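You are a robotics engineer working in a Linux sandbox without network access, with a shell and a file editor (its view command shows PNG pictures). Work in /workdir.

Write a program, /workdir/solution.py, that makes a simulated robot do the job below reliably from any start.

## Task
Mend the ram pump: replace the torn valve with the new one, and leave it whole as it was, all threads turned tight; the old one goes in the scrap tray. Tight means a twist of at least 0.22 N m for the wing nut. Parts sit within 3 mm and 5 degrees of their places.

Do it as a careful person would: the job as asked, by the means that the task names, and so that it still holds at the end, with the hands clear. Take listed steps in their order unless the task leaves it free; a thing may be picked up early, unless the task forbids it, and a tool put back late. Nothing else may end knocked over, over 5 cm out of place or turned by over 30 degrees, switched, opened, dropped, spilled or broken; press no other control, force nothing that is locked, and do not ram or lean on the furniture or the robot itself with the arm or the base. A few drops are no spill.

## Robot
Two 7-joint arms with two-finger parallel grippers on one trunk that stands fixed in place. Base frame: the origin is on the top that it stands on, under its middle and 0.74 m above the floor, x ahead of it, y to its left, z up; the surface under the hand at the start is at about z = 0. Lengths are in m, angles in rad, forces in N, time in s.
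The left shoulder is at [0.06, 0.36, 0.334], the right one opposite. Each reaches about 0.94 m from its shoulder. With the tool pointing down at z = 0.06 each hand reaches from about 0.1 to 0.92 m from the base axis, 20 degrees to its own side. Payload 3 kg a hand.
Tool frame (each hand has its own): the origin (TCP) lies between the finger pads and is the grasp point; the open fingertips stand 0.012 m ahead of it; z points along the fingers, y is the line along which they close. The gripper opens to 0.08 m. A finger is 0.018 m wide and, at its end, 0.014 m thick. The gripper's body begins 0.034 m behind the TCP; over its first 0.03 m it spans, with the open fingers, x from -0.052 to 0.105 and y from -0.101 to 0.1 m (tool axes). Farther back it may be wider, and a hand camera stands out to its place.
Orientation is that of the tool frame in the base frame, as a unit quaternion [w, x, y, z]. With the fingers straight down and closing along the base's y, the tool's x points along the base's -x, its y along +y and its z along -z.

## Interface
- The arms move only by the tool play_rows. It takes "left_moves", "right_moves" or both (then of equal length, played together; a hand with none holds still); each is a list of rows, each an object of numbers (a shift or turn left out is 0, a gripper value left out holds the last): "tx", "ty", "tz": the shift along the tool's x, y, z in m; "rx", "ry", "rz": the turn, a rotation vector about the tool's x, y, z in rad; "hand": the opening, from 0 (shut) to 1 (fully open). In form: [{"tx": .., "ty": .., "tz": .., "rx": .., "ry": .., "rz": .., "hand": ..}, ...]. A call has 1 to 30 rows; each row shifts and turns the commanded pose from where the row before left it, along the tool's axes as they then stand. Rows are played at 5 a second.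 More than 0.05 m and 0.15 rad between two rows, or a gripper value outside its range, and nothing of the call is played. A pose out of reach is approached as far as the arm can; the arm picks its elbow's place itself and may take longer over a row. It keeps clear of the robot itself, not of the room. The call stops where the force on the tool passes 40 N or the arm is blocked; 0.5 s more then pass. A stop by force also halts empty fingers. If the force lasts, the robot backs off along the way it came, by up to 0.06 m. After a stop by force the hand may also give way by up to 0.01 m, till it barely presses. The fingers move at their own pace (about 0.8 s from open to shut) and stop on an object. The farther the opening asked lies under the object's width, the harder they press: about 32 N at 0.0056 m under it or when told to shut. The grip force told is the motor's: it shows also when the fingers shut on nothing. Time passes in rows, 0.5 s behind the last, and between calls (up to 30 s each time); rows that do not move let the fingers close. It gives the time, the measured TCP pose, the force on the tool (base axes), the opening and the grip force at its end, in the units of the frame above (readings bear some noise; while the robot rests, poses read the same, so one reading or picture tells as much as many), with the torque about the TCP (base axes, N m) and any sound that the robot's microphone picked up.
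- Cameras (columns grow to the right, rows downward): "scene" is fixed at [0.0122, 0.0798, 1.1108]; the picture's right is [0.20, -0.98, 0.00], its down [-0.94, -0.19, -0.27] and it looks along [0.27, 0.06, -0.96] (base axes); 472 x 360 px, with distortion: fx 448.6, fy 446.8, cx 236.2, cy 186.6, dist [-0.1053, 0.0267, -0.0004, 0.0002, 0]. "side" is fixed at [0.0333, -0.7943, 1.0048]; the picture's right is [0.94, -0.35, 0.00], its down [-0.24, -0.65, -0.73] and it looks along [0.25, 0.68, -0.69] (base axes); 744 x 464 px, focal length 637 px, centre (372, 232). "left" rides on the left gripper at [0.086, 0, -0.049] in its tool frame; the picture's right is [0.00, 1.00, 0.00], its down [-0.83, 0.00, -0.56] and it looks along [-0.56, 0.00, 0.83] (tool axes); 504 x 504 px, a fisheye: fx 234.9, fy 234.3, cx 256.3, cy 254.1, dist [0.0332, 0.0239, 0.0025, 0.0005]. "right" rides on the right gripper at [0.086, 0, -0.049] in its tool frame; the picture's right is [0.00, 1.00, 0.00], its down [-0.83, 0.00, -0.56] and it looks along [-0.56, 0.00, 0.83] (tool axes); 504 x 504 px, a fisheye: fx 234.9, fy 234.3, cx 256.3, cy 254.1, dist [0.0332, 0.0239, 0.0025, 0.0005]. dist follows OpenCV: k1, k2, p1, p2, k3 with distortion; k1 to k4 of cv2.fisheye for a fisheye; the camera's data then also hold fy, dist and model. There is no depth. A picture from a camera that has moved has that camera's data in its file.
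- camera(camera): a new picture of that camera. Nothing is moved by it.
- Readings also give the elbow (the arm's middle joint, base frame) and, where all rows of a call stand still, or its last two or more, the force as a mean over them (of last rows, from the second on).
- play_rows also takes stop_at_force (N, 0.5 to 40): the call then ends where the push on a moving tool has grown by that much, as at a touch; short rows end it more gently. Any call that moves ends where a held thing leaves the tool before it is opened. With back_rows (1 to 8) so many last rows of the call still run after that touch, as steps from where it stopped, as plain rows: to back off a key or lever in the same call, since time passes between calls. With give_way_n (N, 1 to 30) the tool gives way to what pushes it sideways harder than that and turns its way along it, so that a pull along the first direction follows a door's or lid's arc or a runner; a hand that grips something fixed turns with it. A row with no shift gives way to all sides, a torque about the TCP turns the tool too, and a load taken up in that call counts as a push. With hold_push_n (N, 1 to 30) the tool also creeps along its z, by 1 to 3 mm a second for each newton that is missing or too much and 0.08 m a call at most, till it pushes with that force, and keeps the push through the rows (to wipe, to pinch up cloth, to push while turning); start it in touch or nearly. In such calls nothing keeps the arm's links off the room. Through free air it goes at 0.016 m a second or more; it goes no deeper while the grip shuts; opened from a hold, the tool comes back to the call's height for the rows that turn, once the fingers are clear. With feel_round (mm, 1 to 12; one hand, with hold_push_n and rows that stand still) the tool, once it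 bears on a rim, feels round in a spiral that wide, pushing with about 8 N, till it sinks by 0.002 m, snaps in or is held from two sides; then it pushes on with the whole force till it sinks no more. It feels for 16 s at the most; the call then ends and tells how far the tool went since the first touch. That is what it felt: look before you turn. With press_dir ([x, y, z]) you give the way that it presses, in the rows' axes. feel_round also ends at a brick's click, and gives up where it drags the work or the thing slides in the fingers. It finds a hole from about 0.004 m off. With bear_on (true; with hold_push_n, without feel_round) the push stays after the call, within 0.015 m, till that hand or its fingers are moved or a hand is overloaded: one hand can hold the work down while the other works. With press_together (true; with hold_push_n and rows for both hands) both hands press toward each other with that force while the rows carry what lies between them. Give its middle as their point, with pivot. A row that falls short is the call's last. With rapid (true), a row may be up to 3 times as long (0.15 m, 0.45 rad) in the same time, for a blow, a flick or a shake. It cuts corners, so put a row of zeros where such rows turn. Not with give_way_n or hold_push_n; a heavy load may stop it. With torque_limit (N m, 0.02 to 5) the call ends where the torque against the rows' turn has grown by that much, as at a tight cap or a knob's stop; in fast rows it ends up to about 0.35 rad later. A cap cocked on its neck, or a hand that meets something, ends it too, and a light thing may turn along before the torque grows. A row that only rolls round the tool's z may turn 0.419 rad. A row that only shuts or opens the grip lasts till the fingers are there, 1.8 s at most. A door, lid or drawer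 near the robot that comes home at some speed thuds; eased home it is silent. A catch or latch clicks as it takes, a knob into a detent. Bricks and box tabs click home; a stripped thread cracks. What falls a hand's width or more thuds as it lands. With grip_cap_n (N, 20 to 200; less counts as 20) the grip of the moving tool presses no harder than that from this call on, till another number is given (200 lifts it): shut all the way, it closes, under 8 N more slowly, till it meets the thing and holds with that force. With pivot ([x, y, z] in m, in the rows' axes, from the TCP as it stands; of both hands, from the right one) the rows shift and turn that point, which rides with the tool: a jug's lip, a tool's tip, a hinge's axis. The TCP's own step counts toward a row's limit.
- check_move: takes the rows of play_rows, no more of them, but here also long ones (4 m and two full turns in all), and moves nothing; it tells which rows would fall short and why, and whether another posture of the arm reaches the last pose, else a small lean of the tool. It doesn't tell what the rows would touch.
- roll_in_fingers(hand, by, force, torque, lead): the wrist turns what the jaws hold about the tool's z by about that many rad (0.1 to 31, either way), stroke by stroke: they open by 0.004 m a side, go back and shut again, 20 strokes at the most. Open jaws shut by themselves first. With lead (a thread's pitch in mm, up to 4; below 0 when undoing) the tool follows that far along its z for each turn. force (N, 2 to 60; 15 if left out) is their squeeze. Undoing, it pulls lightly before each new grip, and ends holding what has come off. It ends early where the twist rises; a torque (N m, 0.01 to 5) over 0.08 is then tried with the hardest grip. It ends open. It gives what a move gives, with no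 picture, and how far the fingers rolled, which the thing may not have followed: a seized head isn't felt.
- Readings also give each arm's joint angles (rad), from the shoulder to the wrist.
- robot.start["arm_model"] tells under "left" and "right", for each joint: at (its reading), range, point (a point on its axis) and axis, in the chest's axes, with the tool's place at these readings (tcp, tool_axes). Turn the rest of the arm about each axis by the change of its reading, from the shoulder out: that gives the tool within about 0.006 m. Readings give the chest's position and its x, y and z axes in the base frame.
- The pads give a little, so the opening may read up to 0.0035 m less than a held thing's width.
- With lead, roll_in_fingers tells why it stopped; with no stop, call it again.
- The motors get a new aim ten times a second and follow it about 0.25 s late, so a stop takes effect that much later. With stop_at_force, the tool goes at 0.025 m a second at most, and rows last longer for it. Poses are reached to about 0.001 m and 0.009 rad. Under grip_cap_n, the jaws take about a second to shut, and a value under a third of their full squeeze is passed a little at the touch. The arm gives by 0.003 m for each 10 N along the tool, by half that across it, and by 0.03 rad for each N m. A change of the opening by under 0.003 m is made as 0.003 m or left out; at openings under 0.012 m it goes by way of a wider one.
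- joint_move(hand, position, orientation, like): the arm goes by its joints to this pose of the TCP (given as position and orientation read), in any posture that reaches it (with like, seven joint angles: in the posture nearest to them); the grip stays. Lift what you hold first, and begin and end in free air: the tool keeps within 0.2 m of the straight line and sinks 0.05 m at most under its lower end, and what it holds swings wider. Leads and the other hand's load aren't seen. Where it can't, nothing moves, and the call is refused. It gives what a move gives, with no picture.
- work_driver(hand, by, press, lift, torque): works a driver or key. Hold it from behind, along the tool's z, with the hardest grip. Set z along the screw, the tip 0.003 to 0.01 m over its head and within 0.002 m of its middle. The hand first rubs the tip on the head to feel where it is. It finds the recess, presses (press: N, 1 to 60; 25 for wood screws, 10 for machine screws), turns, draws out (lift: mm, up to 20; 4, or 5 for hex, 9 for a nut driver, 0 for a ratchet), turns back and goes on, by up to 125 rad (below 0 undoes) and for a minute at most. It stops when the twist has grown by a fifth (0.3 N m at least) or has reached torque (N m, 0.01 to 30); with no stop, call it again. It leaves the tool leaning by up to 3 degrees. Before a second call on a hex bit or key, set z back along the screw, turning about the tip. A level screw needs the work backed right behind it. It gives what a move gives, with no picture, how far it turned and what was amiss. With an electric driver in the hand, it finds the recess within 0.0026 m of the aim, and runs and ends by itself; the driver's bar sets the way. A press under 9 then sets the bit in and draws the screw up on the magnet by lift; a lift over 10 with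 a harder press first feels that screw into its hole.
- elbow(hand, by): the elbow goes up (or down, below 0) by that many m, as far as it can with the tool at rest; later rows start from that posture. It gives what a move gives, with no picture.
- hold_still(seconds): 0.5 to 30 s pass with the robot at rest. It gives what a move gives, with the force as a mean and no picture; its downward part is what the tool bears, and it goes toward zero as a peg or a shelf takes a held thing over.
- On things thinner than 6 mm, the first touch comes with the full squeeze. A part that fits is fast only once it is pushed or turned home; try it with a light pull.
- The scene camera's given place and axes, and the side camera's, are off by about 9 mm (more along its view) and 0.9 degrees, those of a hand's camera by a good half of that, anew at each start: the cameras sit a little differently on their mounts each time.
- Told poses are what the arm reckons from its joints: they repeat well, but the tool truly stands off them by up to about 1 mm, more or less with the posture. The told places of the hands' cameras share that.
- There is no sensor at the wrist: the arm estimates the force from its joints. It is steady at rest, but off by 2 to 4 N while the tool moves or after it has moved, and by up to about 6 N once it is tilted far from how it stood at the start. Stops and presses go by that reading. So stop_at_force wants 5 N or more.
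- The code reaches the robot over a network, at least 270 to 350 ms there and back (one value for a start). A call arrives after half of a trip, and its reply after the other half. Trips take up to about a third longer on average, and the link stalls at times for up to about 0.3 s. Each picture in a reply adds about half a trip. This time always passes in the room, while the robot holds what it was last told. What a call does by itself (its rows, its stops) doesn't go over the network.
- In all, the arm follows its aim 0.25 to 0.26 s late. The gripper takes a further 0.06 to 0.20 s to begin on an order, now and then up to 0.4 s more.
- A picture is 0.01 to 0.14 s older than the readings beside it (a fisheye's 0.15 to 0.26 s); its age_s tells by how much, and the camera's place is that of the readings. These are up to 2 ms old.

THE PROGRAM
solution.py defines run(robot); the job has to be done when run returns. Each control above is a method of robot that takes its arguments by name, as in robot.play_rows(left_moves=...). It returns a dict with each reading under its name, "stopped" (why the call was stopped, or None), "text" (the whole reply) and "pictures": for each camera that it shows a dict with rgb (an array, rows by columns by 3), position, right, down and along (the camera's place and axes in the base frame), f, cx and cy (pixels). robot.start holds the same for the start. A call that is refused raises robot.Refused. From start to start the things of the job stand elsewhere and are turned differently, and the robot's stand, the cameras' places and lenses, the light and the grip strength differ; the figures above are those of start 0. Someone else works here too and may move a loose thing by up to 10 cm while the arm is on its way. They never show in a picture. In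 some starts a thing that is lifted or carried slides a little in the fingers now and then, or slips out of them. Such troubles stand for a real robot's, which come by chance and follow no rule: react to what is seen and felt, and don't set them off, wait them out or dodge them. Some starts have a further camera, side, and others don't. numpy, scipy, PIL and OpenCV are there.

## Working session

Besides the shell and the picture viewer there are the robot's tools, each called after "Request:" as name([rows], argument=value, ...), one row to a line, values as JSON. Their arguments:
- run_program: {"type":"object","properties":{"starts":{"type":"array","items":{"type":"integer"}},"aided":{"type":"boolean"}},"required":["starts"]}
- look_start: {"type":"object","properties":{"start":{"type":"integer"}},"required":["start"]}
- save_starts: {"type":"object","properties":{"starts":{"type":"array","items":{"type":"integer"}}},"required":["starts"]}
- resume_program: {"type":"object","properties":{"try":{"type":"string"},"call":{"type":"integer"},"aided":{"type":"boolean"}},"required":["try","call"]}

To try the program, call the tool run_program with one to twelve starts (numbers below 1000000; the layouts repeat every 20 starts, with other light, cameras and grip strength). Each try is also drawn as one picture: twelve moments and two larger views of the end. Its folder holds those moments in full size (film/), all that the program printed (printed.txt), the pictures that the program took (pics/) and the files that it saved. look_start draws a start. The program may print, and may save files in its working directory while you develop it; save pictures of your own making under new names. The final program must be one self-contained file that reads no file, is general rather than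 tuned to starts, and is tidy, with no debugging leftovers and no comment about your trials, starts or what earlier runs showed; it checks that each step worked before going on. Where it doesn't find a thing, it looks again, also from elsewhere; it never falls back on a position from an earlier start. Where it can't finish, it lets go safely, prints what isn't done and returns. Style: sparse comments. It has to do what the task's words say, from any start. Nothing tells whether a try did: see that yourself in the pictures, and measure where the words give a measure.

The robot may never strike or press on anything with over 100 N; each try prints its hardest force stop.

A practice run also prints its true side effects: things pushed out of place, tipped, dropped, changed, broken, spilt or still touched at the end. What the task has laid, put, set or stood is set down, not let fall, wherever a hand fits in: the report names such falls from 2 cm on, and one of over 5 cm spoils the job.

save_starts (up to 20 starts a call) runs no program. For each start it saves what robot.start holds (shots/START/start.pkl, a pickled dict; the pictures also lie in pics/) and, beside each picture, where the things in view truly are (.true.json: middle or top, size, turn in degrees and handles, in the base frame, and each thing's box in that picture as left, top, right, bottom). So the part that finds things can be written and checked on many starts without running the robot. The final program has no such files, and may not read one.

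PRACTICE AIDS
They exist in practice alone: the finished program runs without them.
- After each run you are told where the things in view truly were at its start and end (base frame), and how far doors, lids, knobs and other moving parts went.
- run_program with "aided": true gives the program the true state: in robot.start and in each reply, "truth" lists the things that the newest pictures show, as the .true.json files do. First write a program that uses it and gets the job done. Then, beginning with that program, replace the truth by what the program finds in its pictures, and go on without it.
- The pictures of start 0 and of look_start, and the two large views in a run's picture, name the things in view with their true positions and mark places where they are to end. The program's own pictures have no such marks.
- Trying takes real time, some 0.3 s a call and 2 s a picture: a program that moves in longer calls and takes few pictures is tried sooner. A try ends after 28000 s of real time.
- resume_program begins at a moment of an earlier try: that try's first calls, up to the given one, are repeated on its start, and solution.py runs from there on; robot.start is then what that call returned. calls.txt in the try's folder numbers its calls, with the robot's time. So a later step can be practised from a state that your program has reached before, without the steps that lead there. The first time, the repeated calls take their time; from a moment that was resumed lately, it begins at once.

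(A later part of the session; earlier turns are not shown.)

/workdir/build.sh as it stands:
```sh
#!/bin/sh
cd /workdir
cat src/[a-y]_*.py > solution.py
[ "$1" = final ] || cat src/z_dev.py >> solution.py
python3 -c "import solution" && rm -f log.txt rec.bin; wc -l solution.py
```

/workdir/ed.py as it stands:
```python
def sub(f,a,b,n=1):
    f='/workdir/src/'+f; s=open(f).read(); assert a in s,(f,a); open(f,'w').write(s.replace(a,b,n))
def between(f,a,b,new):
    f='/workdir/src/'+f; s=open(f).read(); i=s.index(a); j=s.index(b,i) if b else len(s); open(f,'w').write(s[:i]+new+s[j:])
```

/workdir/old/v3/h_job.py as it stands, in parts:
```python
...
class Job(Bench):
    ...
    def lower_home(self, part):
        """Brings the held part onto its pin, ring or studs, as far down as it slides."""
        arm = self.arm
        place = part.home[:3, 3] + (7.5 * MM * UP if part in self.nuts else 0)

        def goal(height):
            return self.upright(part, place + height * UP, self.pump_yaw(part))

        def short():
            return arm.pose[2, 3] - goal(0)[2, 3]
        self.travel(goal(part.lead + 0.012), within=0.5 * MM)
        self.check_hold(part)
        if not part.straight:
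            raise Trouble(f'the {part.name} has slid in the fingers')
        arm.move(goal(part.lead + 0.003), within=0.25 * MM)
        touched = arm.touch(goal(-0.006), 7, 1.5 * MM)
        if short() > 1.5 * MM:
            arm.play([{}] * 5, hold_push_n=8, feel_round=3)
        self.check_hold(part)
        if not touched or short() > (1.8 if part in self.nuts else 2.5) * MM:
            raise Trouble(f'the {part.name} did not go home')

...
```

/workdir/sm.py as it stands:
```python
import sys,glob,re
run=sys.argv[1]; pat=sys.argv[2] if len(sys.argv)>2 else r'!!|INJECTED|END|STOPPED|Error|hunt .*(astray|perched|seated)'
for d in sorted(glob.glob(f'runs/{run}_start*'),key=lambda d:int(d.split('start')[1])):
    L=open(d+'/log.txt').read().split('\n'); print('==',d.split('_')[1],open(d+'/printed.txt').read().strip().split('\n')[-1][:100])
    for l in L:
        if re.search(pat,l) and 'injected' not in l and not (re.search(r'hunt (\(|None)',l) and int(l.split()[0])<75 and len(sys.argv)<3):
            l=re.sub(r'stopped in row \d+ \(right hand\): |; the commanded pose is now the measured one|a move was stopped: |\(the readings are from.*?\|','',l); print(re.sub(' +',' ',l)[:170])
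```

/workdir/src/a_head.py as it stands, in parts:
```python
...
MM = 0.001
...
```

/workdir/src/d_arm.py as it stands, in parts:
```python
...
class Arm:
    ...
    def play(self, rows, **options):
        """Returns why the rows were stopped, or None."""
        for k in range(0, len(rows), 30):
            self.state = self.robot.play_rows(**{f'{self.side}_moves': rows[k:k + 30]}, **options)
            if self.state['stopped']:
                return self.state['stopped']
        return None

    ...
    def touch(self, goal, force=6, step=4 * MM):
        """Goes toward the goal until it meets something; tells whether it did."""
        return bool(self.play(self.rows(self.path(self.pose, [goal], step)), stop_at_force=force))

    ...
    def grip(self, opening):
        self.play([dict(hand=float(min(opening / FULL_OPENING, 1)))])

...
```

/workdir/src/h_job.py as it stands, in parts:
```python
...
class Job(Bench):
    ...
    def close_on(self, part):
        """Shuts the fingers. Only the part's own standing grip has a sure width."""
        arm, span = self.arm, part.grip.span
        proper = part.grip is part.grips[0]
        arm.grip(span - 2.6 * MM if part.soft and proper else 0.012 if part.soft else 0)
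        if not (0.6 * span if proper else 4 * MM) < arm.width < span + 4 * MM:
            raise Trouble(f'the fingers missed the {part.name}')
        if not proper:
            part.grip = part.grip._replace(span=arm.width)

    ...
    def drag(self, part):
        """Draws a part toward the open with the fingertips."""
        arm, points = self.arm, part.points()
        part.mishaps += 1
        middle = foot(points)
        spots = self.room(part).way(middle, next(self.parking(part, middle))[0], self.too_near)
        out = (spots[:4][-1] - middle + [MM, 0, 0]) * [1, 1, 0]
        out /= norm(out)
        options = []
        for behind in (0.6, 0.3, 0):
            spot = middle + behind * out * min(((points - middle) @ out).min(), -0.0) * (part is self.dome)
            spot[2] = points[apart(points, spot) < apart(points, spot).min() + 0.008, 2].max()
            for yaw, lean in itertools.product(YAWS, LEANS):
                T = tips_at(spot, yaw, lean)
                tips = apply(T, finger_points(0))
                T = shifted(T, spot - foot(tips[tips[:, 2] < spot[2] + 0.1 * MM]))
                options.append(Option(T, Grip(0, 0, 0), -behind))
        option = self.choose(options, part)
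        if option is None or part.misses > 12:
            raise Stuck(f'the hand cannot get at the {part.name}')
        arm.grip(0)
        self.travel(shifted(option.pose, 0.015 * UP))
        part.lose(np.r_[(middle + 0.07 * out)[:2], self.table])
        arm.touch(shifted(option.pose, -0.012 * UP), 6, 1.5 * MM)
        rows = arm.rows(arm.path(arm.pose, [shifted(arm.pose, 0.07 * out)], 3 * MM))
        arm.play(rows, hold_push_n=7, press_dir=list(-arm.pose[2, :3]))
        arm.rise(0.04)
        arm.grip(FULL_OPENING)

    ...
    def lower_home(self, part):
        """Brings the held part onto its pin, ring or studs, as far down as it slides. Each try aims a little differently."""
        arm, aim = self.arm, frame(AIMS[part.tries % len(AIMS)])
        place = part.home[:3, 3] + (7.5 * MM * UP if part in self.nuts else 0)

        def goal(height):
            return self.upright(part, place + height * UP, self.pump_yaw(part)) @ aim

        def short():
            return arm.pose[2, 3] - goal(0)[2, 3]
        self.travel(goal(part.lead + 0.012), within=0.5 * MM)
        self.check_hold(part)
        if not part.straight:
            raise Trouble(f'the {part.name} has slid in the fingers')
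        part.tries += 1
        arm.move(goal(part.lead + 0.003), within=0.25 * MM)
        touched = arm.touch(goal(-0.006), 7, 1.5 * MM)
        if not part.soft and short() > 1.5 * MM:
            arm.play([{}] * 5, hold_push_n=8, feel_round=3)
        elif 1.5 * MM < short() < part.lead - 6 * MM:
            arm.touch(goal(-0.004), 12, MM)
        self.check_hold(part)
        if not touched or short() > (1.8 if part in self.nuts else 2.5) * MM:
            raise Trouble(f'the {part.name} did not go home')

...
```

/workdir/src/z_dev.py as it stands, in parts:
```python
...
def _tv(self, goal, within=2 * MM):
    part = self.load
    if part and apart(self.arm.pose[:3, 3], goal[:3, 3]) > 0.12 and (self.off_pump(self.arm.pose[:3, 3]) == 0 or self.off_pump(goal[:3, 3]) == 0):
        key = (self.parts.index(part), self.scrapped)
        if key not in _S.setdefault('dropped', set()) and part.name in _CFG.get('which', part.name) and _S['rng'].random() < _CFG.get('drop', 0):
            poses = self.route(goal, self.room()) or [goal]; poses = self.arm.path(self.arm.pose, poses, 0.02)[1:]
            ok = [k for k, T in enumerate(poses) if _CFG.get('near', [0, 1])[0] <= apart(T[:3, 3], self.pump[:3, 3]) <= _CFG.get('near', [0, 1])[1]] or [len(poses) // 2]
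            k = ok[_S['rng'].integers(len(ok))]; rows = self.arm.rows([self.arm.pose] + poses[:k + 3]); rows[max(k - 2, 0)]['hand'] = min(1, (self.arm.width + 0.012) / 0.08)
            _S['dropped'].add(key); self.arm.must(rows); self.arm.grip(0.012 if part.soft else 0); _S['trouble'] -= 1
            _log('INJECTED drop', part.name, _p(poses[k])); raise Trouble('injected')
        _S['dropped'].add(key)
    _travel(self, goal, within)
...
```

Request:
resume_program(try="035_start140", call=478, aided=true)

```text
start 140: the program ran to its end; ended at 909 s after 112 calls; force stops 0; side effects: ram valve is still touched; picture: runs/039_start140/film.png
truly, at the start (base frame, m): new valve middle [0.263, 0.118, 0.011], turned -72.0 degrees; air dome middle [0.37, 0.12, 0.132], turned -90.0 degrees; yoke bar middle [0.37, 0.12, 0.187], turned -90.0 degrees; wing nut middle [0.37, 0.175, 0.202], turned -90.0 degrees; wing nut middle [0.37, 0.065, 0.202], turned -90.0 degrees; ram scrap top [0.316, -0.123, 0.004], turned -68.0 degrees; leaflet middle [0.551, 0.419, 0.133], turned -79.0 degrees; tin oiler middle [0.5, -0.08, 0.088], turned -86.0 degrees
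truly, at the end (base frame, m): new valve middle [0.371, 0.121, 0.118], turned -49.0 degrees; air dome middle [0.18, -0.03, 0.062], turned -25.0 degrees; yoke bar middle [0.631, -0.27, 0.005], turned -120.0 degrees; wing nut middle [0.181, 0.12, 0.011], turned -150.0 degrees; wing nut middle [0.465, -0.24, 0.011], turned 150.0 degrees; torn valve middle [0.317, -0.122, 0.015], turned -70.0 degrees; ram scrap top [0.316, -0.123, 0.004], turned -68.0 degrees; tin oiler middle [0.5, -0.08, 0.088], turned -86.0 degrees; scrap tray middle [0.316, -0.123, 0.014], turned -68.0 degrees; leaflet middle [0.551, 0.419, 0.133], turned -79.0 degrees
```

```bash
cd /workdir && grep "RES\|Error\|Trace\|check_hold\|TROUBLE" runs/039_start140/log.txt | cut -c1-200
```

```text
 485  720  RES shut 0.0098 41.0 None 0.0098
 488  723  check_hold held(0.4 0.1 19.2 lean -0.2 -0.2) q0.64 alt 0.65 held(0.9 0.0 18.4 lean 1.5 -0.3) ok w9.8 TRUE-est [ 0.4 -0.5  0.5] tilt 0/0
 498  739  check_hold held(0.5 0.1 19.3 lean -0.2 -0.2) q0.64 alt 0.65 held(1.2 -0.0 18.9 lean 0.6 -0.3) ok w9.8 TRUE-est [ 0.7 -0.4  0.3] tilt 0/0
 507  756  RES (-1, 0) 23.8 w9.8 t | 23.5 w14.4 t | 0.1 w15.0 t | up 37.4 w15.0  |
 509  757  check_hold held(0.5 0.1 19.2 lean -0.2 -0.2) q0.67 alt 0.65 held(1.2 0.0 18.6 lean 1.0 -0.4) ok w15.0 TRUE-est [ 0.3 -0.1  0.3] tilt 0/0
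 516  770  RES (0, 0) 0.3 w15.0 t | up 36.6 w15.0  |
 518  771  check_hold held(0.5 0.2 19.1 lean -0.2 -0.2) q0.67 alt 0.65 held(1.0 -0.0 19.0 lean 1.1 -0.3) ok w15.0 TRUE-est [-0.3 -1.  -0.1] tilt 0/0
 527  788  RES (-2, 0) 23.7 w15.0 t | 23.5 w15.0 t | 0.2 w15.0 t | up 37.2 w15.0  |
 529  789  check_hold held(0.6 0.1 19.1 lean -0.1 -0.2) q0.66 alt 0.64 held(1.0 0.0 18.4 lean 1.0 -0.3) ok w15.0 TRUE-est [ 0.4 -0.6  0.5] tilt 0/0
 537  805  RES (-1, 1) 22.6 w15.0 t | 0.2 w15.0  | up 33.1 w15.0  |
 539  806  check_hold held(0.6 0.1 19.0 lean -0.1 -0.3) q0.65 alt 0.64 held(1.0 0.2 18.3 lean 0.6 -0.3) ok w15.0 TRUE-est [ 0.3 -0.9  0.5] tilt 0/0
 547  821  RES (-1, -1) 23.5 w15.0 t | 0.2 w15.0  | up 33.6 w15.0  |
 549  822  check_hold held(0.7 0.2 19.0 lean -0.1 -0.3) q0.66 alt 0.64 held(1.0 0.3 18.8 lean 1.1 -0.4) ok w15.0 TRUE-est [ 0.1 -0.3  0.6] tilt 0/0
 558  853  RES (1, 0) 24.3 w15.0 t | 24.1 w15.0 t | 0.4 w15.0 t | up 37.3 w15.0  |
 560  854  check_hold held(0.7 0.2 19.0 lean -0.1 -0.3) q0.66 alt 0.65 held(0.9 -0.1 18.7 lean 1.1 -0.3) ok w15.0 TRUE-est [ 0.3 -0.4  0.5] tilt 0/0
 569  872  RES (-3, 0) 24.3 w15.0 t | 24.3 w15.0 t | 0.4 w15.0 t | up 37.5 w15.0  |
 571  873  check_hold held(0.7 0.1 18.9 lean -0.0 -0.3) q0.66 alt 0.65 held(1.0 0.1 18.7 lean 1.0 -0.3) ok w15.0 TRUE-est [ 0.6 -0.4  0.4] tilt 0/0
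 580  892  RES (-1, 2) 24.2 w15.0 t | 24.2 w15.0 t | 0.4 w15.0 t | up 37.0 w15.0  |
 582  893  check_hold held(0.8 0.2 18.8 lean -0.0 -0.3) q0.68 alt 0.66 held(0.9 0.5 18.4 lean 1.3 -0.3) ok w15.0 TRUE-est [0.4 0.2 0.6] tilt 1/0
 590  909  RES (-1, 0) 23.6 w15.0 t | 0.5 w15.0 t | up 37.3 w15.0  |
```

```bash
cd /workdir && python3 - <<'EOF'
from ed import *
sub('h_job.py',"""        arm.grip(span - 2.6 * MM if part.soft and proper else 0.012 if part.soft else 0)
        if not (0.6 * span""","""        arm.grip(0)
        if not (0.55 * span""")
sub('h_job.py',"""        if not part.soft and short() > 1.5 * MM:
            arm.play([{}] * 5, hold_push_n=8, feel_round=3)
        elif 1.5 * MM < short() < part.lead - 6 * MM:
            arm.touch(goal(-0.004), 12, MM)
""","""        if short() > 1.5 * MM:
            arm.play([{}] * 5, hold_push_n=8, feel_round=3)
""")
sub('z_dev.py',"self.arm.grip(0.012 if part.soft else 0)","self.arm.grip(0)")
EOF
grep -n "soft" src/[a-h]*.py; echo '{"troubles":20,"last":120}' > cfg.json; ./build.sh
```

```text
src/f_parts.py:15:    def __init__(self, name, shape, tint, patch, grips=(), slides=(), lead=0, rests=(), topple=180, across=None, soft=False):
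src/f_parts.py:16:        self.name, self.shape, self.tint, self.across, self.soft = name, shape, tint, across, soft
src/f_parts.py:52:def valve(name, tint, soft):
src/f_parts.py:54:                rests=[(120, 0), (180, 0)], soft=soft)
src/h_job.py:32:        if part.soft:
1635 solution.py
```

Request:
run_program(starts=[149,150,151,152,153,154,155,156,157,158,159,145], aided=true)

```text
start 149: the program ran to its end; ended at 1997 s after 1345 calls; force stops 0; side effects: none; picture: runs/040_start149/film.png
truly, at the start (base frame, m): new valve middle [0.401, -0.044, 0.011], turned -125.0 degrees; air dome middle [0.27, 0.07, 0.132], turned -90.0 degrees; yoke bar middle [0.27, 0.07, 0.187], turned -90.0 degrees; wing nut middle [0.27, 0.125, 0.202], turned -90.0 degrees; wing nut middle [0.27, 0.015, 0.202], turned -90.0 degrees; ram scrap top [0.2, -0.259, 0.004], turned -121.0 degrees; leaflet middle [0.454, 0.436, 0.133], turned -93.0 degrees
truly, at the end (base frame, m): new valve middle [0.27, 0.069, 0.081], turned 7.0 degrees; air dome middle [0.271, 0.07, 0.132], turned -89.0 degrees; yoke bar middle [0.27, 0.07, 0.187], turned -90.0 degrees; wing nut middle [0.27, 0.125, 0.202], turned -131.0 degrees; wing nut middle [0.27, 0.015, 0.203], turned -92.0 degrees; torn valve middle [0.212, -0.24, 0.015], turned -99.0 degrees; ram scrap top [0.2, -0.259, 0.004], turned -121.0 degrees; tin oiler middle [0.4, -0.13, 0.088], turned -86.0 degrees; scrap tray middle [0.2, -0.259, 0.014], turned -121.0 degrees; leaflet middle [0.454, 0.436, 0.133], turned -93.0 degrees

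start 150: the program ran to its end; ended at 1454 s after 1012 calls; force stops 0; side effects: none; picture: runs/040_start150/film.png
truly, at the start (base frame, m): new valve middle [0.107, 0.118, 0.011], turned -169.0 degrees; air dome middle [0.27, 0.12, 0.132], turned -90.0 degrees; yoke bar middle [0.27, 0.12, 0.187], turned -90.0 degrees; wing nut middle [0.27, 0.175, 0.202], turned -90.0 degrees; wing nut middle [0.27, 0.065, 0.202], turned -90.0 degrees; ram scrap top [0.262, -0.15, 0.004], turned -61.0 degrees; leaflet middle [0.472, 0.393, 0.133], turned -78.0 degrees
truly, at the end (base frame, m): new valve middle [0.27, 0.119, 0.081], turned 104.0 degrees; air dome middle [0.271, 0.12, 0.132], turned -89.0 degrees; yoke bar middle [0.271, 0.12, 0.187], turned -90.0 degrees; wing nut middle [0.27, 0.175, 0.202], turned -103.0 degrees; wing nut middle [0.27, 0.065, 0.202], turned -115.0 degrees; torn valve middle [0.263, -0.149, 0.015], turned -99.0 degrees; ram scrap top [0.262, -0.15, 0.004], turned -61.0 degrees; tin oiler middle [0.4, -0.08, 0.088], turned -86.0 degrees; scrap tray middle [0.262, -0.15, 0.014], turned -61.0 degrees; leaflet middle [0.472, 0.393, 0.133], turned -78.0 degrees

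start 151: the program ran to its end; ended at 641 s after 471 calls; force stops 0; side effects: none; picture: runs/040_start151/film.png
truly, at the start (base frame, m): new valve middle [0.474, 0.162, 0.011], turned 88.0 degrees; air dome middle [0.37, 0.17, 0.132], turned -90.0 degrees; yoke bar middle [0.37, 0.17, 0.187], turned -90.0 degrees; wing nut middle [0.37, 0.225, 0.202], turned -90.0 degrees; wing nut middle [0.37, 0.115, 0.202], turned -90.0 degrees; ram scrap top [0.118, 0.106, 0.004], turned 74.0 degrees; tin oiler middle [0.5, -0.03, 0.088], turned -86.0 degrees; leaflet middle [0.597, 0.481, 0.133], turned -96.0 degrees
truly, at the end (base frame, m): new valve middle [0.474, 0.162, 0.011], turned 88.0 degrees; air dome middle [0.224, 0.0, 0.062], turned -41.0 degrees; yoke bar middle [0.646, -0.225, 0.005], turned -120.0 degrees; wing nut middle [0.376, -0.134, 0.011], turned 165.0 degrees; wing nut middle [0.361, -0.06, 0.011], turned 150.0 degrees; torn valve middle [0.119, 0.105, 0.015], turned 35.0 degrees; ram scrap top [0.118, 0.106, 0.004], turned 74.0 degrees; scrap tray middle [0.118, 0.106, 0.014], turned 74.0 degrees; tin oiler middle [0.5, -0.03, 0.088], turned -86.0 degrees

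start 152: the program ran to its end; ended at 1964 s after 1346 calls; force stops 0; side effects: none; picture: runs/040_start152/film.png
truly, at the start (base frame, m): new valve middle [0.363, -0.119, 0.011], turned -154.0 degrees; air dome middle [0.32, 0.07, 0.132], turned -90.0 degrees; yoke bar middle [0.32, 0.07, 0.187], turned -90.0 degrees; wing nut middle [0.32, 0.125, 0.202], turned -90.0 degrees; wing nut middle [0.32, 0.015, 0.202], turned -90.0 degrees; ram scrap top [0.176, 0.053, 0.004], turned 3.0 degrees; tin oiler middle [0.45, -0.13, 0.088], turned -86.0 degrees; leaflet middle [0.5, 0.339, 0.133], turned -86.0 degrees
truly, at the end (base frame, m): new valve middle [0.32, 0.07, 0.081], turned -78.0 degrees; air dome middle [0.319, 0.07, 0.132], turned -89.0 degrees; yoke bar middle [0.319, 0.07, 0.187], turned -90.0 degrees; wing nut middle [0.32, 0.125, 0.202], turned -113.0 degrees; wing nut middle [0.32, 0.015, 0.202], turned -119.0 degrees; torn valve middle [0.151, 0.051, 0.015], turned 21.0 degrees; ram scrap top [0.176, 0.053, 0.004], turned 3.0 degrees; scrap tray middle [0.176, 0.053, 0.014], turned 3.0 degrees; tin oiler middle [0.45, -0.13, 0.088], turned -86.0 degrees; leaflet middle [0.5, 0.339, 0.133], turned -86.0 degrees

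start 153: the program ran to its end; ended at 1970 s after 1331 calls; force stops 0; side effects: none; picture: runs/040_start153/film.png
truly, at the start (base frame, m): new valve middle [0.132, -0.074, 0.011], turned 72.0 degrees; air dome middle [0.27, 0.12, 0.132], turned -90.0 degrees; yoke bar middle [0.27, 0.12, 0.187], turned -90.0 degrees; wing nut middle [0.27, 0.175, 0.202], turned -90.0 degrees; wing nut middle [0.27, 0.065, 0.202], turned -90.0 degrees; ram scrap top [0.307, -0.225, 0.004], turned -97.0 degrees; leaflet middle [0.482, 0.517, 0.133], turned -106.0 degrees
truly, at the end (base frame, m): new valve middle [0.27, 0.119, 0.081], turned -43.0 degrees; air dome middle [0.269, 0.12, 0.132], turned -91.0 degrees; yoke bar middle [0.27, 0.12, 0.187], turned -90.0 degrees; wing nut middle [0.27, 0.175, 0.202], turned 63.0 degrees; wing nut middle [0.27, 0.065, 0.202], turned -107.0 degrees; torn valve middle [0.307, -0.227, 0.015], turned -113.0 degrees; ram scrap top [0.307, -0.225, 0.004], turned -97.0 degrees; tin oiler middle [0.4, -0.08, 0.088], turned -86.0 degrees; scrap tray middle [0.307, -0.225, 0.014], turned -97.0 degrees; leaflet middle [0.482, 0.517, 0.133], turned -106.0 degrees

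start 154: the program ran to its end; ended at 791 s after 555 calls; force stops 2, the hardest at 42 N; side effects: none; picture: runs/040_start154/film.png
truly, at the start (base frame, m): new valve middle [0.338, -0.036, 0.011], turned -54.0 degrees; air dome middle [0.32, 0.17, 0.132], turned -90.0 degrees; yoke bar middle [0.32, 0.17, 0.187], turned -90.0 degrees; wing nut middle [0.32, 0.225, 0.202], turned -90.0 degrees; wing nut middle [0.32, 0.115, 0.202], turned -90.0 degrees; ram scrap top [0.422, -0.184, 0.004], turned -63.0 degrees; leaflet middle [0.536, 0.391, 0.133], turned -101.0 degrees
truly, at the end (base frame, m): new valve middle [0.338, -0.036, 0.011], turned -54.0 degrees; air dome middle [0.319, 0.17, 0.132], turned -90.0 degrees; yoke bar middle [0.394, 0.159, 0.005], turned -90.0 degrees; wing nut middle [0.301, -0.105, 0.011], turned 180.0 degrees; wing nut middle [0.6, -0.21, 0.011], turned 150.0 degrees; ram scrap top [0.422, -0.184, 0.004], turned -63.0 degrees; tin oiler middle [0.45, -0.03, 0.088], turned -86.0 degrees; leaflet middle [0.568, 0.422, 0.133], turned -88.0 degrees

start 155: the program ran to its end; ended at 1612 s after 1092 calls; force stops 0; side effects: none; picture: runs/040_start155/film.png
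truly, at the start (base frame, m): new valve middle [0.308, -0.048, 0.011], turned 90.0 degrees; air dome middle [0.37, 0.17, 0.132], turned -90.0 degrees; yoke bar middle [0.37, 0.17, 0.187], turned -90.0 degrees; wing nut middle [0.37, 0.225, 0.202], turned -90.0 degrees; wing nut middle [0.37, 0.115, 0.202], turned -90.0 degrees; ram scrap top [0.446, -0.199, 0.004], turned -95.0 degrees; leaflet middle [0.582, 0.53, 0.133], turned -93.0 degrees
truly, at the end (base frame, m): new valve middle [0.37, 0.169, 0.081], turned 68.0 degrees; air dome middle [0.37, 0.171, 0.132], turned -90.0 degrees; yoke bar middle [0.37, 0.171, 0.187], turned -90.0 degrees; wing nut middle [0.37, 0.225, 0.202], turned -109.0 degrees; wing nut middle [0.37, 0.115, 0.202], turned -134.0 degrees; torn valve middle [0.446, -0.2, 0.015], turned -114.0 degrees; ram scrap top [0.446, -0.199, 0.004], turned -95.0 degrees; tin oiler middle [0.5, -0.03, 0.088], turned -86.0 degrees

start 156: the program ran to its end; ended at 1468 s after 1016 calls; force stops 0; side effects: none; picture: runs/040_start156/film.png
truly, at the start (base frame, m): new valve middle [0.256, -0.068, 0.011], turned 100.0 degrees; air dome middle [0.37, 0.12, 0.132], turned -90.0 degrees; yoke bar middle [0.37, 0.12, 0.187], turned -90.0 degrees; wing nut middle [0.37, 0.175, 0.202], turned -90.0 degrees; wing nut middle [0.37, 0.065, 0.202], turned -90.0 degrees; ram scrap top [0.491, -0.227, 0.004], turned -80.0 degrees; leaflet middle [0.661, 0.5, 0.133], turned -98.0 degrees; tin oiler middle [0.5, -0.08, 0.088], turned -86.0 degrees
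truly, at the end (base frame, m): new valve middle [0.37, 0.121, 0.081], turned 68.0 degrees; air dome middle [0.37, 0.12, 0.132], turned -89.0 degrees; yoke bar middle [0.37, 0.121, 0.187], turned -90.0 degrees; wing nut middle [0.37, 0.175, 0.202], turned -112.0 degrees; wing nut middle [0.37, 0.065, 0.202], turned -125.0 degrees; torn valve middle [0.493, -0.228, 0.015], turned -114.0 degrees; ram scrap top [0.491, -0.227, 0.004], turned -80.0 degrees; tin oiler middle [0.5, -0.08, 0.088], turned -86.0 degrees

start 157: the program ran to its end; ended at 1506 s after 1023 calls; force stops 1, the hardest at 40 N; side effects: none; picture: runs/040_start157/film.png
truly, at the start (base frame, m): new valve middle [0.146, 0.092, 0.011], turned 77.0 degrees; air dome middle [0.32, 0.17, 0.132], turned -90.0 degrees; yoke bar middle [0.32, 0.17, 0.187], turned -90.0 degrees; wing nut middle [0.32, 0.225, 0.202], turned -90.0 degrees; wing nut middle [0.32, 0.115, 0.202], turned -90.0 degrees; ram scrap top [0.37, -0.208, 0.004], turned -75.0 degrees; leaflet middle [0.621, 0.415, 0.133], turned -91.0 degrees; tin oiler middle [0.45, -0.03, 0.088], turned -86.0 degrees
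truly, at the end (base frame, m): new valve middle [0.32, 0.17, 0.081], turned 13.0 degrees; air dome middle [0.32, 0.17, 0.132], turned -91.0 degrees; yoke bar middle [0.32, 0.171, 0.187], turned -90.0 degrees; wing nut middle [0.32, 0.225, 0.202], turned -122.0 degrees; wing nut middle [0.32, 0.115, 0.202], turned -109.0 degrees; torn valve middle [0.371, -0.205, 0.015], turned -84.0 degrees; ram scrap top [0.37, -0.208, 0.004], turned -75.0 degrees; tin oiler middle [0.45, -0.03, 0.088], turned -86.0 degrees; leaflet middle [0.621, 0.415, 0.133], turned -91.0 degrees

start 158: the program ran to its end; ended at 1704 s after 1164 calls; force stops 0; side effects: none; picture: runs/040_start158/film.png
truly, at the start (base frame, m): new valve middle [0.164, 0.152, 0.011], turned 171.0 degrees; air dome middle [0.32, 0.17, 0.132], turned -90.0 degrees; yoke bar middle [0.32, 0.17, 0.187], turned -90.0 degrees; wing nut middle [0.32, 0.225, 0.202], turned -90.0 degrees; wing nut middle [0.32, 0.115, 0.202], turned -90.0 degrees; ram scrap top [0.304, -0.187, 0.004], turned -83.0 degrees; tin oiler middle [0.45, -0.03, 0.088], turned -86.0 degrees; leaflet middle [0.554, 0.346, 0.133], turned -70.0 degrees
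truly, at the end (base frame, m): new valve middle [0.32, 0.171, 0.081], turned 97.0 degrees; air dome middle [0.321, 0.17, 0.132], turned -89.0 degrees; yoke bar middle [0.32, 0.171, 0.187], turned -90.0 degrees; wing nut middle [0.32, 0.225, 0.202], turned -113.0 degrees; wing nut middle [0.32, 0.115, 0.202], turned -112.0 degrees; torn valve middle [0.305, -0.189, 0.015], turned -99.0 degrees; ram scrap top [0.303, -0.187, 0.004], turned -83.0 degrees; tin oiler middle [0.45, -0.03, 0.088], turned -86.0 degrees; leaflet middle [0.554, 0.346, 0.133], turned -70.0 degrees; scrap tray middle [0.303, -0.187, 0.014], turned -83.0 degrees

start 159: the program ran to its end; ended at 1622 s after 1090 calls; force stops 0; side effects: none; picture: runs/040_start159/film.png
truly, at the start (base frame, m): new valve middle [0.21, 0.112, 0.011], turned -129.0 degrees; air dome middle [0.32, 0.12, 0.132], turned -90.0 degrees; yoke bar middle [0.32, 0.12, 0.187], turned -90.0 degrees; wing nut middle [0.32, 0.175, 0.202], turned -90.0 degrees; wing nut middle [0.32, 0.065, 0.202], turned -90.0 degrees; ram scrap top [0.288, -0.176, 0.004], turned -61.0 degrees; leaflet middle [0.573, 0.35, 0.133], turned -80.0 degrees; tin oiler middle [0.45, -0.08, 0.088], turned -86.0 degrees; scrap tray middle [0.288, -0.176, 0.014], turned -61.0 degrees
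truly, at the end (base frame, m): new valve middle [0.32, 0.12, 0.081], turned -31.0 degrees; air dome middle [0.32, 0.121, 0.132], turned -91.0 degrees; yoke bar middle [0.32, 0.12, 0.187], turned -90.0 degrees; wing nut middle [0.32, 0.175, 0.202], turned -106.0 degrees; wing nut middle [0.32, 0.065, 0.202], turned -125.0 degrees; torn valve middle [0.289, -0.176, 0.015], turned -84.0 degrees; ram scrap top [0.288, -0.176, 0.004], turned -61.0 degrees; tin oiler middle [0.45, -0.08, 0.088], turned -86.0 degrees; leaflet middle [0.573, 0.35, 0.133], turned -80.0 degrees; scrap tray middle [0.288, -0.176, 0.014], turned -61.0 degrees

start 145: the program ran to its end; ended at 1393 s after 981 calls; force stops 0; side effects: none; picture: runs/040_start145/film.png
truly, at the start (base frame, m): new valve middle [0.215, -0.079, 0.011], turned -25.0 degrees; air dome middle [0.32, 0.02, 0.132], turned -90.0 degrees; yoke bar middle [0.32, 0.02, 0.187], turned -90.0 degrees; wing nut middle [0.32, 0.075, 0.202], turned -90.0 degrees; wing nut middle [0.32, -0.035, 0.202], turned -90.0 degrees; ram scrap top [0.249, -0.242, 0.004], turned -114.0 degrees; tin oiler middle [0.45, -0.18, 0.088], turned -86.0 degrees; leaflet middle [0.623, 0.213, 0.133], turned -88.0 degrees
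truly, at the end (base frame, m): new valve middle [0.32, 0.019, 0.081], turned 0.0 degrees; air dome middle [0.32, 0.019, 0.132], turned -88.0 degrees; yoke bar middle [0.321, 0.02, 0.187], turned -90.0 degrees; wing nut middle [0.32, 0.075, 0.203], turned 46.0 degrees; wing nut middle [0.32, -0.035, 0.202], turned -82.0 degrees; torn valve middle [0.248, -0.242, 0.015], turned -138.0 degrees; ram scrap top [0.249, -0.242, 0.004], turned -114.0 degrees; tin oiler middle [0.45, -0.18, 0.088], turned -86.0 degrees; scrap tray middle [0.249, -0.242, 0.014], turned -114.0 degrees; leaflet middle [0.623, 0.213, 0.133], turned -88.0 degrees
```

```bash
cd /workdir; python3 sm.py 040 | grep -v UNWIND | cut -c1-170; tail -14 runs/040_start151/log.txt | cut -c1-200
```

```text
== start145 
 201 292 !! TROUBLE in park : the arm fell short of its way | q0.67 tool (344.3 -280.9 71.2 y-113 t179.5) w 0.0392 [-118 -2 150 303 13 10 -97]
 875 1256 !! TROUBLE in see_nut : a wing nut is not on its stud | q0.26 tool (320.0 74.3 207.3 y14 t179.9) w 0.056 [ 271 -94 -156 226 -106 119 -164]
 896 1286 hunt (319.3 74.4 192.0 y50 t0.9) seated TRUE-est [0.6 0.6 0.5] tilt 0/1
 981 1392 END cpu 33
== start149 
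 366 550 !! TROUBLE in park : the held thing left the tool | q0.75 tool (396.5 72.4 183.9 y-100 t179.6) w 0.0 [160 27 -70 220 26 74 -67]
 387 576 hunt (375.9 71.8 0.1 y88 t0.0) astray TRUE-est [-0.9 0.2 -0.1] tilt 0/0
 430 643 hunt (440.2 55.8 0.1 y87 t0.0) astray TRUE-est [-0.2 0.2 -0.1] tilt 0/0
 472 705 hunt (493.8 16.2 0.1 y86 t0.0) astray TRUE-est [-0.8 -0.2 -0.1] tilt 0/0
 515 767 !! TROUBLE in park : the held thing left the tool | q0.68 tool (538.9 -68.9 54.4 y-111 t167.5) w 0.0 [ 75 56 -17 203 -5 72 -55]
 533 792 hunt (517.9 -35.8 0.1 y78 t0.0) astray TRUE-est [ 1.1 10.8 -0.1] tilt 0/0
 958 1421 !! TROUBLE in lower_home : the held thing left the tool | q0.64 tool (466.2 46.5 175.7 y-13 t179.7) w 0.0 [-168 -36 245 211 33 75 -235]
1033 1544 hunt (489.5 23.8 0.1 y72 t0.0) astray TRUE-est [-0.5 -0.8 0.4] tilt 0/0
1345 1996 END cpu 70
== start150 
1012 1453 END cpu 32
== start151 
 471 640 END cpu 20
== start152 
 369 560 !! TROUBLE in park : the held thing left the tool | q0.75 tool (640.3 -248.0 53.6 y-149 t179.9) w 0.0 [ 28 57 -8 204 10 52 -42]
 387 583 hunt (607.7 -214.5 -0.2 y39 t0.0) astray TRUE-est [8.3 5.5 0.2] tilt 0/0
 427 638 !! TROUBLE in park : the held thing left the tool | q0.74 tool (660.1 -173.5 246.0 y-141 t179.7) w 0.0 [ -4 34 37 185 -15 96 -28]
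 445 662 hunt (625.6 -184.9 -0.2 y57 t0.0) astray TRUE-est [-12.6 -20.1 0.2] tilt 0/0
 492 737 hunt (619.9 -243.3 -0.2 y54 t0.0) astray TRUE-est [ 0.1 -0.7 0.2] tilt 0/0
 728 1079 !! TROUBLE in lower_home : the held thing left the tool | q0.64 tool (604.8 -126.4 176.0 y-114 t179.4) w 0.0 [ 34 33 6 205 -4 75 -70]
 747 1103 hunt (603.7 -164.6 -0.2 y62 t0.0) astray TRUE-est [-0.7 -0.4 0.2] tilt 0/0
 789 1167 hunt (627.9 -228.6 -0.2 y62 t0.0) astray TRUE-est [ 0.1 -0.4 0.2] tilt 0/0
1346 1963 END cpu 56
== start153 
 487 736 !! TROUBLE in pick_up : the arm fell short of its way | q0.82 tool (131.1 -72.5 39.5 y-45 t179.4) w 0.0363 [-124 -20 283 290 100 8 -175]
 509 769 hunt (132.2 -73.1 -0.0 y0 t0.0) astray TRUE-est [-0.2 -0.9 0.1] tilt 0/0
 609 919 !! TROUBLE in lower_home : the held thing left the tool | q0.64 tool (400.2 119.5 178.5 y-93 t179.8) w 0.0 [ 83 31 12 206 -5 75 -52]
 629 944 hunt (435.5 104.3 -0.0 y83 t0.0) astray TRUE-est [-0.5 -0.3 0. ] tilt 0/0
 671 1002 !! TROUBLE in park : the held thing left the tool | q0.63 tool (541.1 -33.9 74.7 y-117 t154.7) w 0.0 [ 26 73 44 171 -51 121 -13]
 689 1026 hunt (519.6 -1.0 -0.0 y68 t0.0) astray TRUE-est [ 6.4 17. 0. ] tilt 0/0
 794 1177 !! TROUBLE in check_hold : the held thing left the tool | q0.63 tool (270.7 -106.0 40.0 y-134 t179.9) w 0.0 [ 70 20 8 289 -31 5 30]
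 813 1200 hunt (270.5 -105.2 -0.0 y135 t0.0) astray TRUE-est [-0.5 -0.8 0.5] tilt 0/0
 963 1432 !! TROUBLE in lower_home : the held thing left the tool | q0.64 tool (480.0 104.7 154.1 y-13 t179.7) w 0.0026 [ 36 51 51 190 -34 80 -186]
1029 1532 hunt (575.5 74.9 -0.0 y151 t0.0) astray TRUE-est [-0.5 0.1 0.5] tilt 0/0
1331 1969 END cpu 69
== start154 
 369 534 !! TROUBLE in park : the held thing left the tool | q0.72 tool (320.5 170.2 270.3 y-90 t179.7) w 0.0 [ 67 21 46 198 -11 97 -37]
 375 541 !! MOVED leaflet [536. 391. 133.] [581. 400. 133.]
 422 612 !! TROUBLE in hunt : the force on the tool passed its limit at 42 N q0.06 tool (612.2 193.4 275.7 y-50 t178.9) w 0.0502 [ 52 95 55 85 -45 141 -133]
 449 655 !! MOVED leaflet [581. 399. 133.] [580. 408. 133.]
 461 670 !! TROUBLE in hunt : the force on the tool passed its limit at 41 N q0.06 tool (612.0 199.8 275.3 y-49 t178.7) w 0.0507 [ 65 93 30 80 -25 140 -140]
 482 705 !! MOVED leaflet [580. 408. 133.] [578. 414. 133.]
 486 710 !! MOVED leaflet [578. 414. 133.] [583. 408. 133.]
 512 742 !! MOVED leaflet [584. 405. 133.] [568. 422. 133.]
 536 766 hunt (393.6 159.0 -0.2 y90 t0.0) astray TRUE-est [ 0.4 -0. 0.2] tilt 180/0
 555 791 END cpu 26
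== start155 
 449 681 !! MOVED new valve [308. -48. 11.] [ 303. -124. 11.]
 449 681 !! TROUBLE in confirm : the new valve is not where it should be | q0.37 tool (308.6 -47.9 63.7 y-90 t179.9) w 0.0361 [ 44 22 37 270 -34 24 -42]
 497 754 hunt (303.4 -124.0 -0.3 y-0 t0.0) astray TRUE-est [-0.4 -0. 0.4] tilt 0/0
1092 1611 END cpu 37
== start156 
1016 1467 END cpu 32
== start157 
 346 524 !! MOVED new valve [146. 92. 11.] [107. 136. 11.]
 460 691 !! TROUBLE in confirm : the new valve is not where it should be | q0.02 tool (145.9 92.9 119.4 y-75 t179.5) w 0.036 [ 60 20 74 252 -31 47 -22]
 513 773 hunt (107.1 136.5 -0.0 y0 t0.0) astray TRUE-est [-0.1 -0.5 0.1] tilt 0/0
1023 1506 END cpu 35
== start158 
 587 880 !! TROUBLE in close_on : the fingers missed the wing nut | q0.65 tool (448.7 -194.6 14.7 y-105 t179.8) w 0.0 [ 80 44 -27 255 62 19 -136]
 653 981 hunt (498.2 -173.9 -0.0 y165 t0.0) astray TRUE-est [-0.2 -0.1 0.5] tilt 0/0
1164 1703 END cpu 52
== start159 
 480 728 !! TROUBLE in park : the held thing left the tool | q0.58 tool (496.5 -358.5 55.9 y-135 t164.8) w 0.0 [ 196 -61 -228 255 -125 20 0]
 489 743 !! MOVED new valve [210. 112. 36.] [ 493. -351. 11.]
 501 758 hunt (493.3 -351.7 0.2 y-0 t0.0) astray TRUE-est [-0.3 0.7 -0.1] tilt 0/0
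 767 1146 !! TROUBLE in lower_home : the held thing left the tool | q0.61 tool (447.4 -237.7 50.0 y-119 t179.9) w 0.0 [ 6 27 19 267 -24 20 -57]
 785 1171 hunt (452.2 -242.7 0.2 y149 t0.0) astray TRUE-est [-0.2 0.7 0.3] tilt 0/0
1090 1621 END cpu 42
 430  606   . {'stop_at_force': 6} z26.8 F [0.3, -0.1, -0.1] Mz 0.22 w 0.015 
 431  608   . {'stop_at_force': 6} z23.8 F [-0.5, -0.5, 1.5] Mz 0.12 w 0.015 stopped in row 7 TOUCH
 451  630   locate True q0.58 at (118.5 104.6 4.6 y0 t0.5) TRUE-est [ 0.4  0.5 -0.5] tilt 0/1
 451  630  J [ 97  20  32 246 -14  48 140]
 451  630  > pick_up new valve
 463  630   > drag new valve
 469  630  PRINT Giving up: the hand cannot get at the new valve
 471  640  PRINT Not done: the new valve is astray, not in its place
 471  640  PRINT Not done: the air dome is parked, not in its place
 471  640  PRINT Not done: the yoke is parked, not in its place
 471  640  PRINT Not done: the wing nut is parked, not in its place
 471  640  PRINT Not done: the wing nut is parked, not in its place
 471  640  PRINT Not done: the wing nuts are not tightened
 471  640  END cpu 20
```

```bash
cd /workdir && sed -n '/> take_off yoke/,$p' runs/040_start154/log.txt | grep -v "  J \[" | cut -c1-220
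```

```text
 352  510  > take_off yoke
 358  522   . {'stop_at_force': 8} z195.6 F [-0.9, -0.1, -1.2] Mz -0.09 w 0.0502 
 363  527   close_on w29.6 g43 F[-0.3 -0.1 -1.6]
 366  530   check_hold held(-0.0 -0.0 13.6 lean 0.7 -0.1) q0.72 alt 0.72 held(-0.1 -0.1 13.5 lean 0.9 -0.2) ok w29.6 TRUE-est [-0.5 -0.1 -0.1] tilt 0/0
 366  530  > park yoke
 367  530   choose [ 495.1 -389.9   13.4   -0.6    0.4    0.    45. ] open 50 db 1.3
 369  534   . {} z270.2 F [0.6, 0.6, -0.7] Mz -0.09 w 0.0 heard: thud | stopped in row 2 (right hand): the held thing left the tool
 369  534   !! TROUBLE in park : a move was stopped: stopped in row 2 (right hand): the held thing left the tool; the commanded pose is now the measured one | q0.72 tool (320.5 170.2 270.3 y-90 t179.7) w 0.0 [ 67  21  46
 369  534  > recover 
 371  537  > hunt yoke
 375  541   !! MOVED leaflet [536. 391. 133.] [581. 400. 133.]
 388  557   seen_on_pump False q0.06
 405  591   !! UNWIND [ 41 -56  12 228   6 141  52] None
 422  612   . {} z275.6 F [-0.1, 0.0, 5.0] Mz -0.09 w 0.0502 stopped in row 1 (right hand): the force on the tool passed its limit at 42 N (the readings are from after the stop)
 422  612   !! TROUBLE in hunt : a move was stopped: stopped in row 1 (right hand): the force on the tool passed its limit at 42 N (the readings are from after the | q0.06 tool (612.2 193.4 275.7 y-50 t178.9) w 0.0502 [ 
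 422  612  > recover 
 425  616  > hunt yoke
 443  648   !! UNWIND [ 41 -56  12 228   6 142  51] None
 449  655   !! MOVED leaflet [581. 399. 133.] [580. 408. 133.]
 461  670   . {} z275.3 F [0.3, 1.3, 5.2] Mz -0.12 w 0.0507 stopped in row 1 (right hand): the force on the tool passed its limit at 41 N (the readings are from after the stop)
 461  670   !! TROUBLE in hunt : a move was stopped: stopped in row 1 (right hand): the force on the tool passed its limit at 41 N (the readings are from after the | q0.06 tool (612.0 199.8 275.3 y-49 t178.7) w 0.0507 [ 
 461  670  > recover 
 463  673  > hunt yoke
 482  705   !! MOVED leaflet [580. 408. 133.] [578. 414. 133.]
 486  710   !! MOVED leaflet [578. 414. 133.] [583. 408. 133.]
 496  722   locate False q0.10 at (706.9 226.0 2.1 y94 t3.0) TRUE-est [-312.6  -67.    -2.1] tilt 180/3
 512  742   !! MOVED leaflet [584. 405. 133.] [568. 422. 133.]
 512  742   locate False q0.19 at (602.3 112.3 -6.7 y90 t6.7) TRUE-est [-208.9   46.7    6.7] tilt 180/7
 536  766   locate True q0.80 at (393.2 158.8 1.2 y90 t2.5) TRUE-est [ 0.6  0.2 -1.2] tilt 180/2
 536  766  hunt (393.6 159.0 -0.2 y90 t0.0) astray TRUE-est [ 0.4 -0.   0.2] tilt 180/0
 553  787  seen_on_pump True q0.72
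 553  787  > pick_up yoke
 553  787   > drag yoke
 553  787  PRINT Giving up: the hand cannot get at the yoke
 555  791  PRINT Not done: the torn valve is not in the scrap tray
 555  791  PRINT Not done: the new valve is astray, not in its place
 555  791  PRINT Not done: the yoke is astray, not in its place
 555  791  PRINT Not done: the wing nut is parked, not in its place
 555  791  PRINT Not done: the wing nut is parked, not in its place
 555  791  PRINT Not done: the wing nuts are not tightened
 555  791  END cpu 26
```

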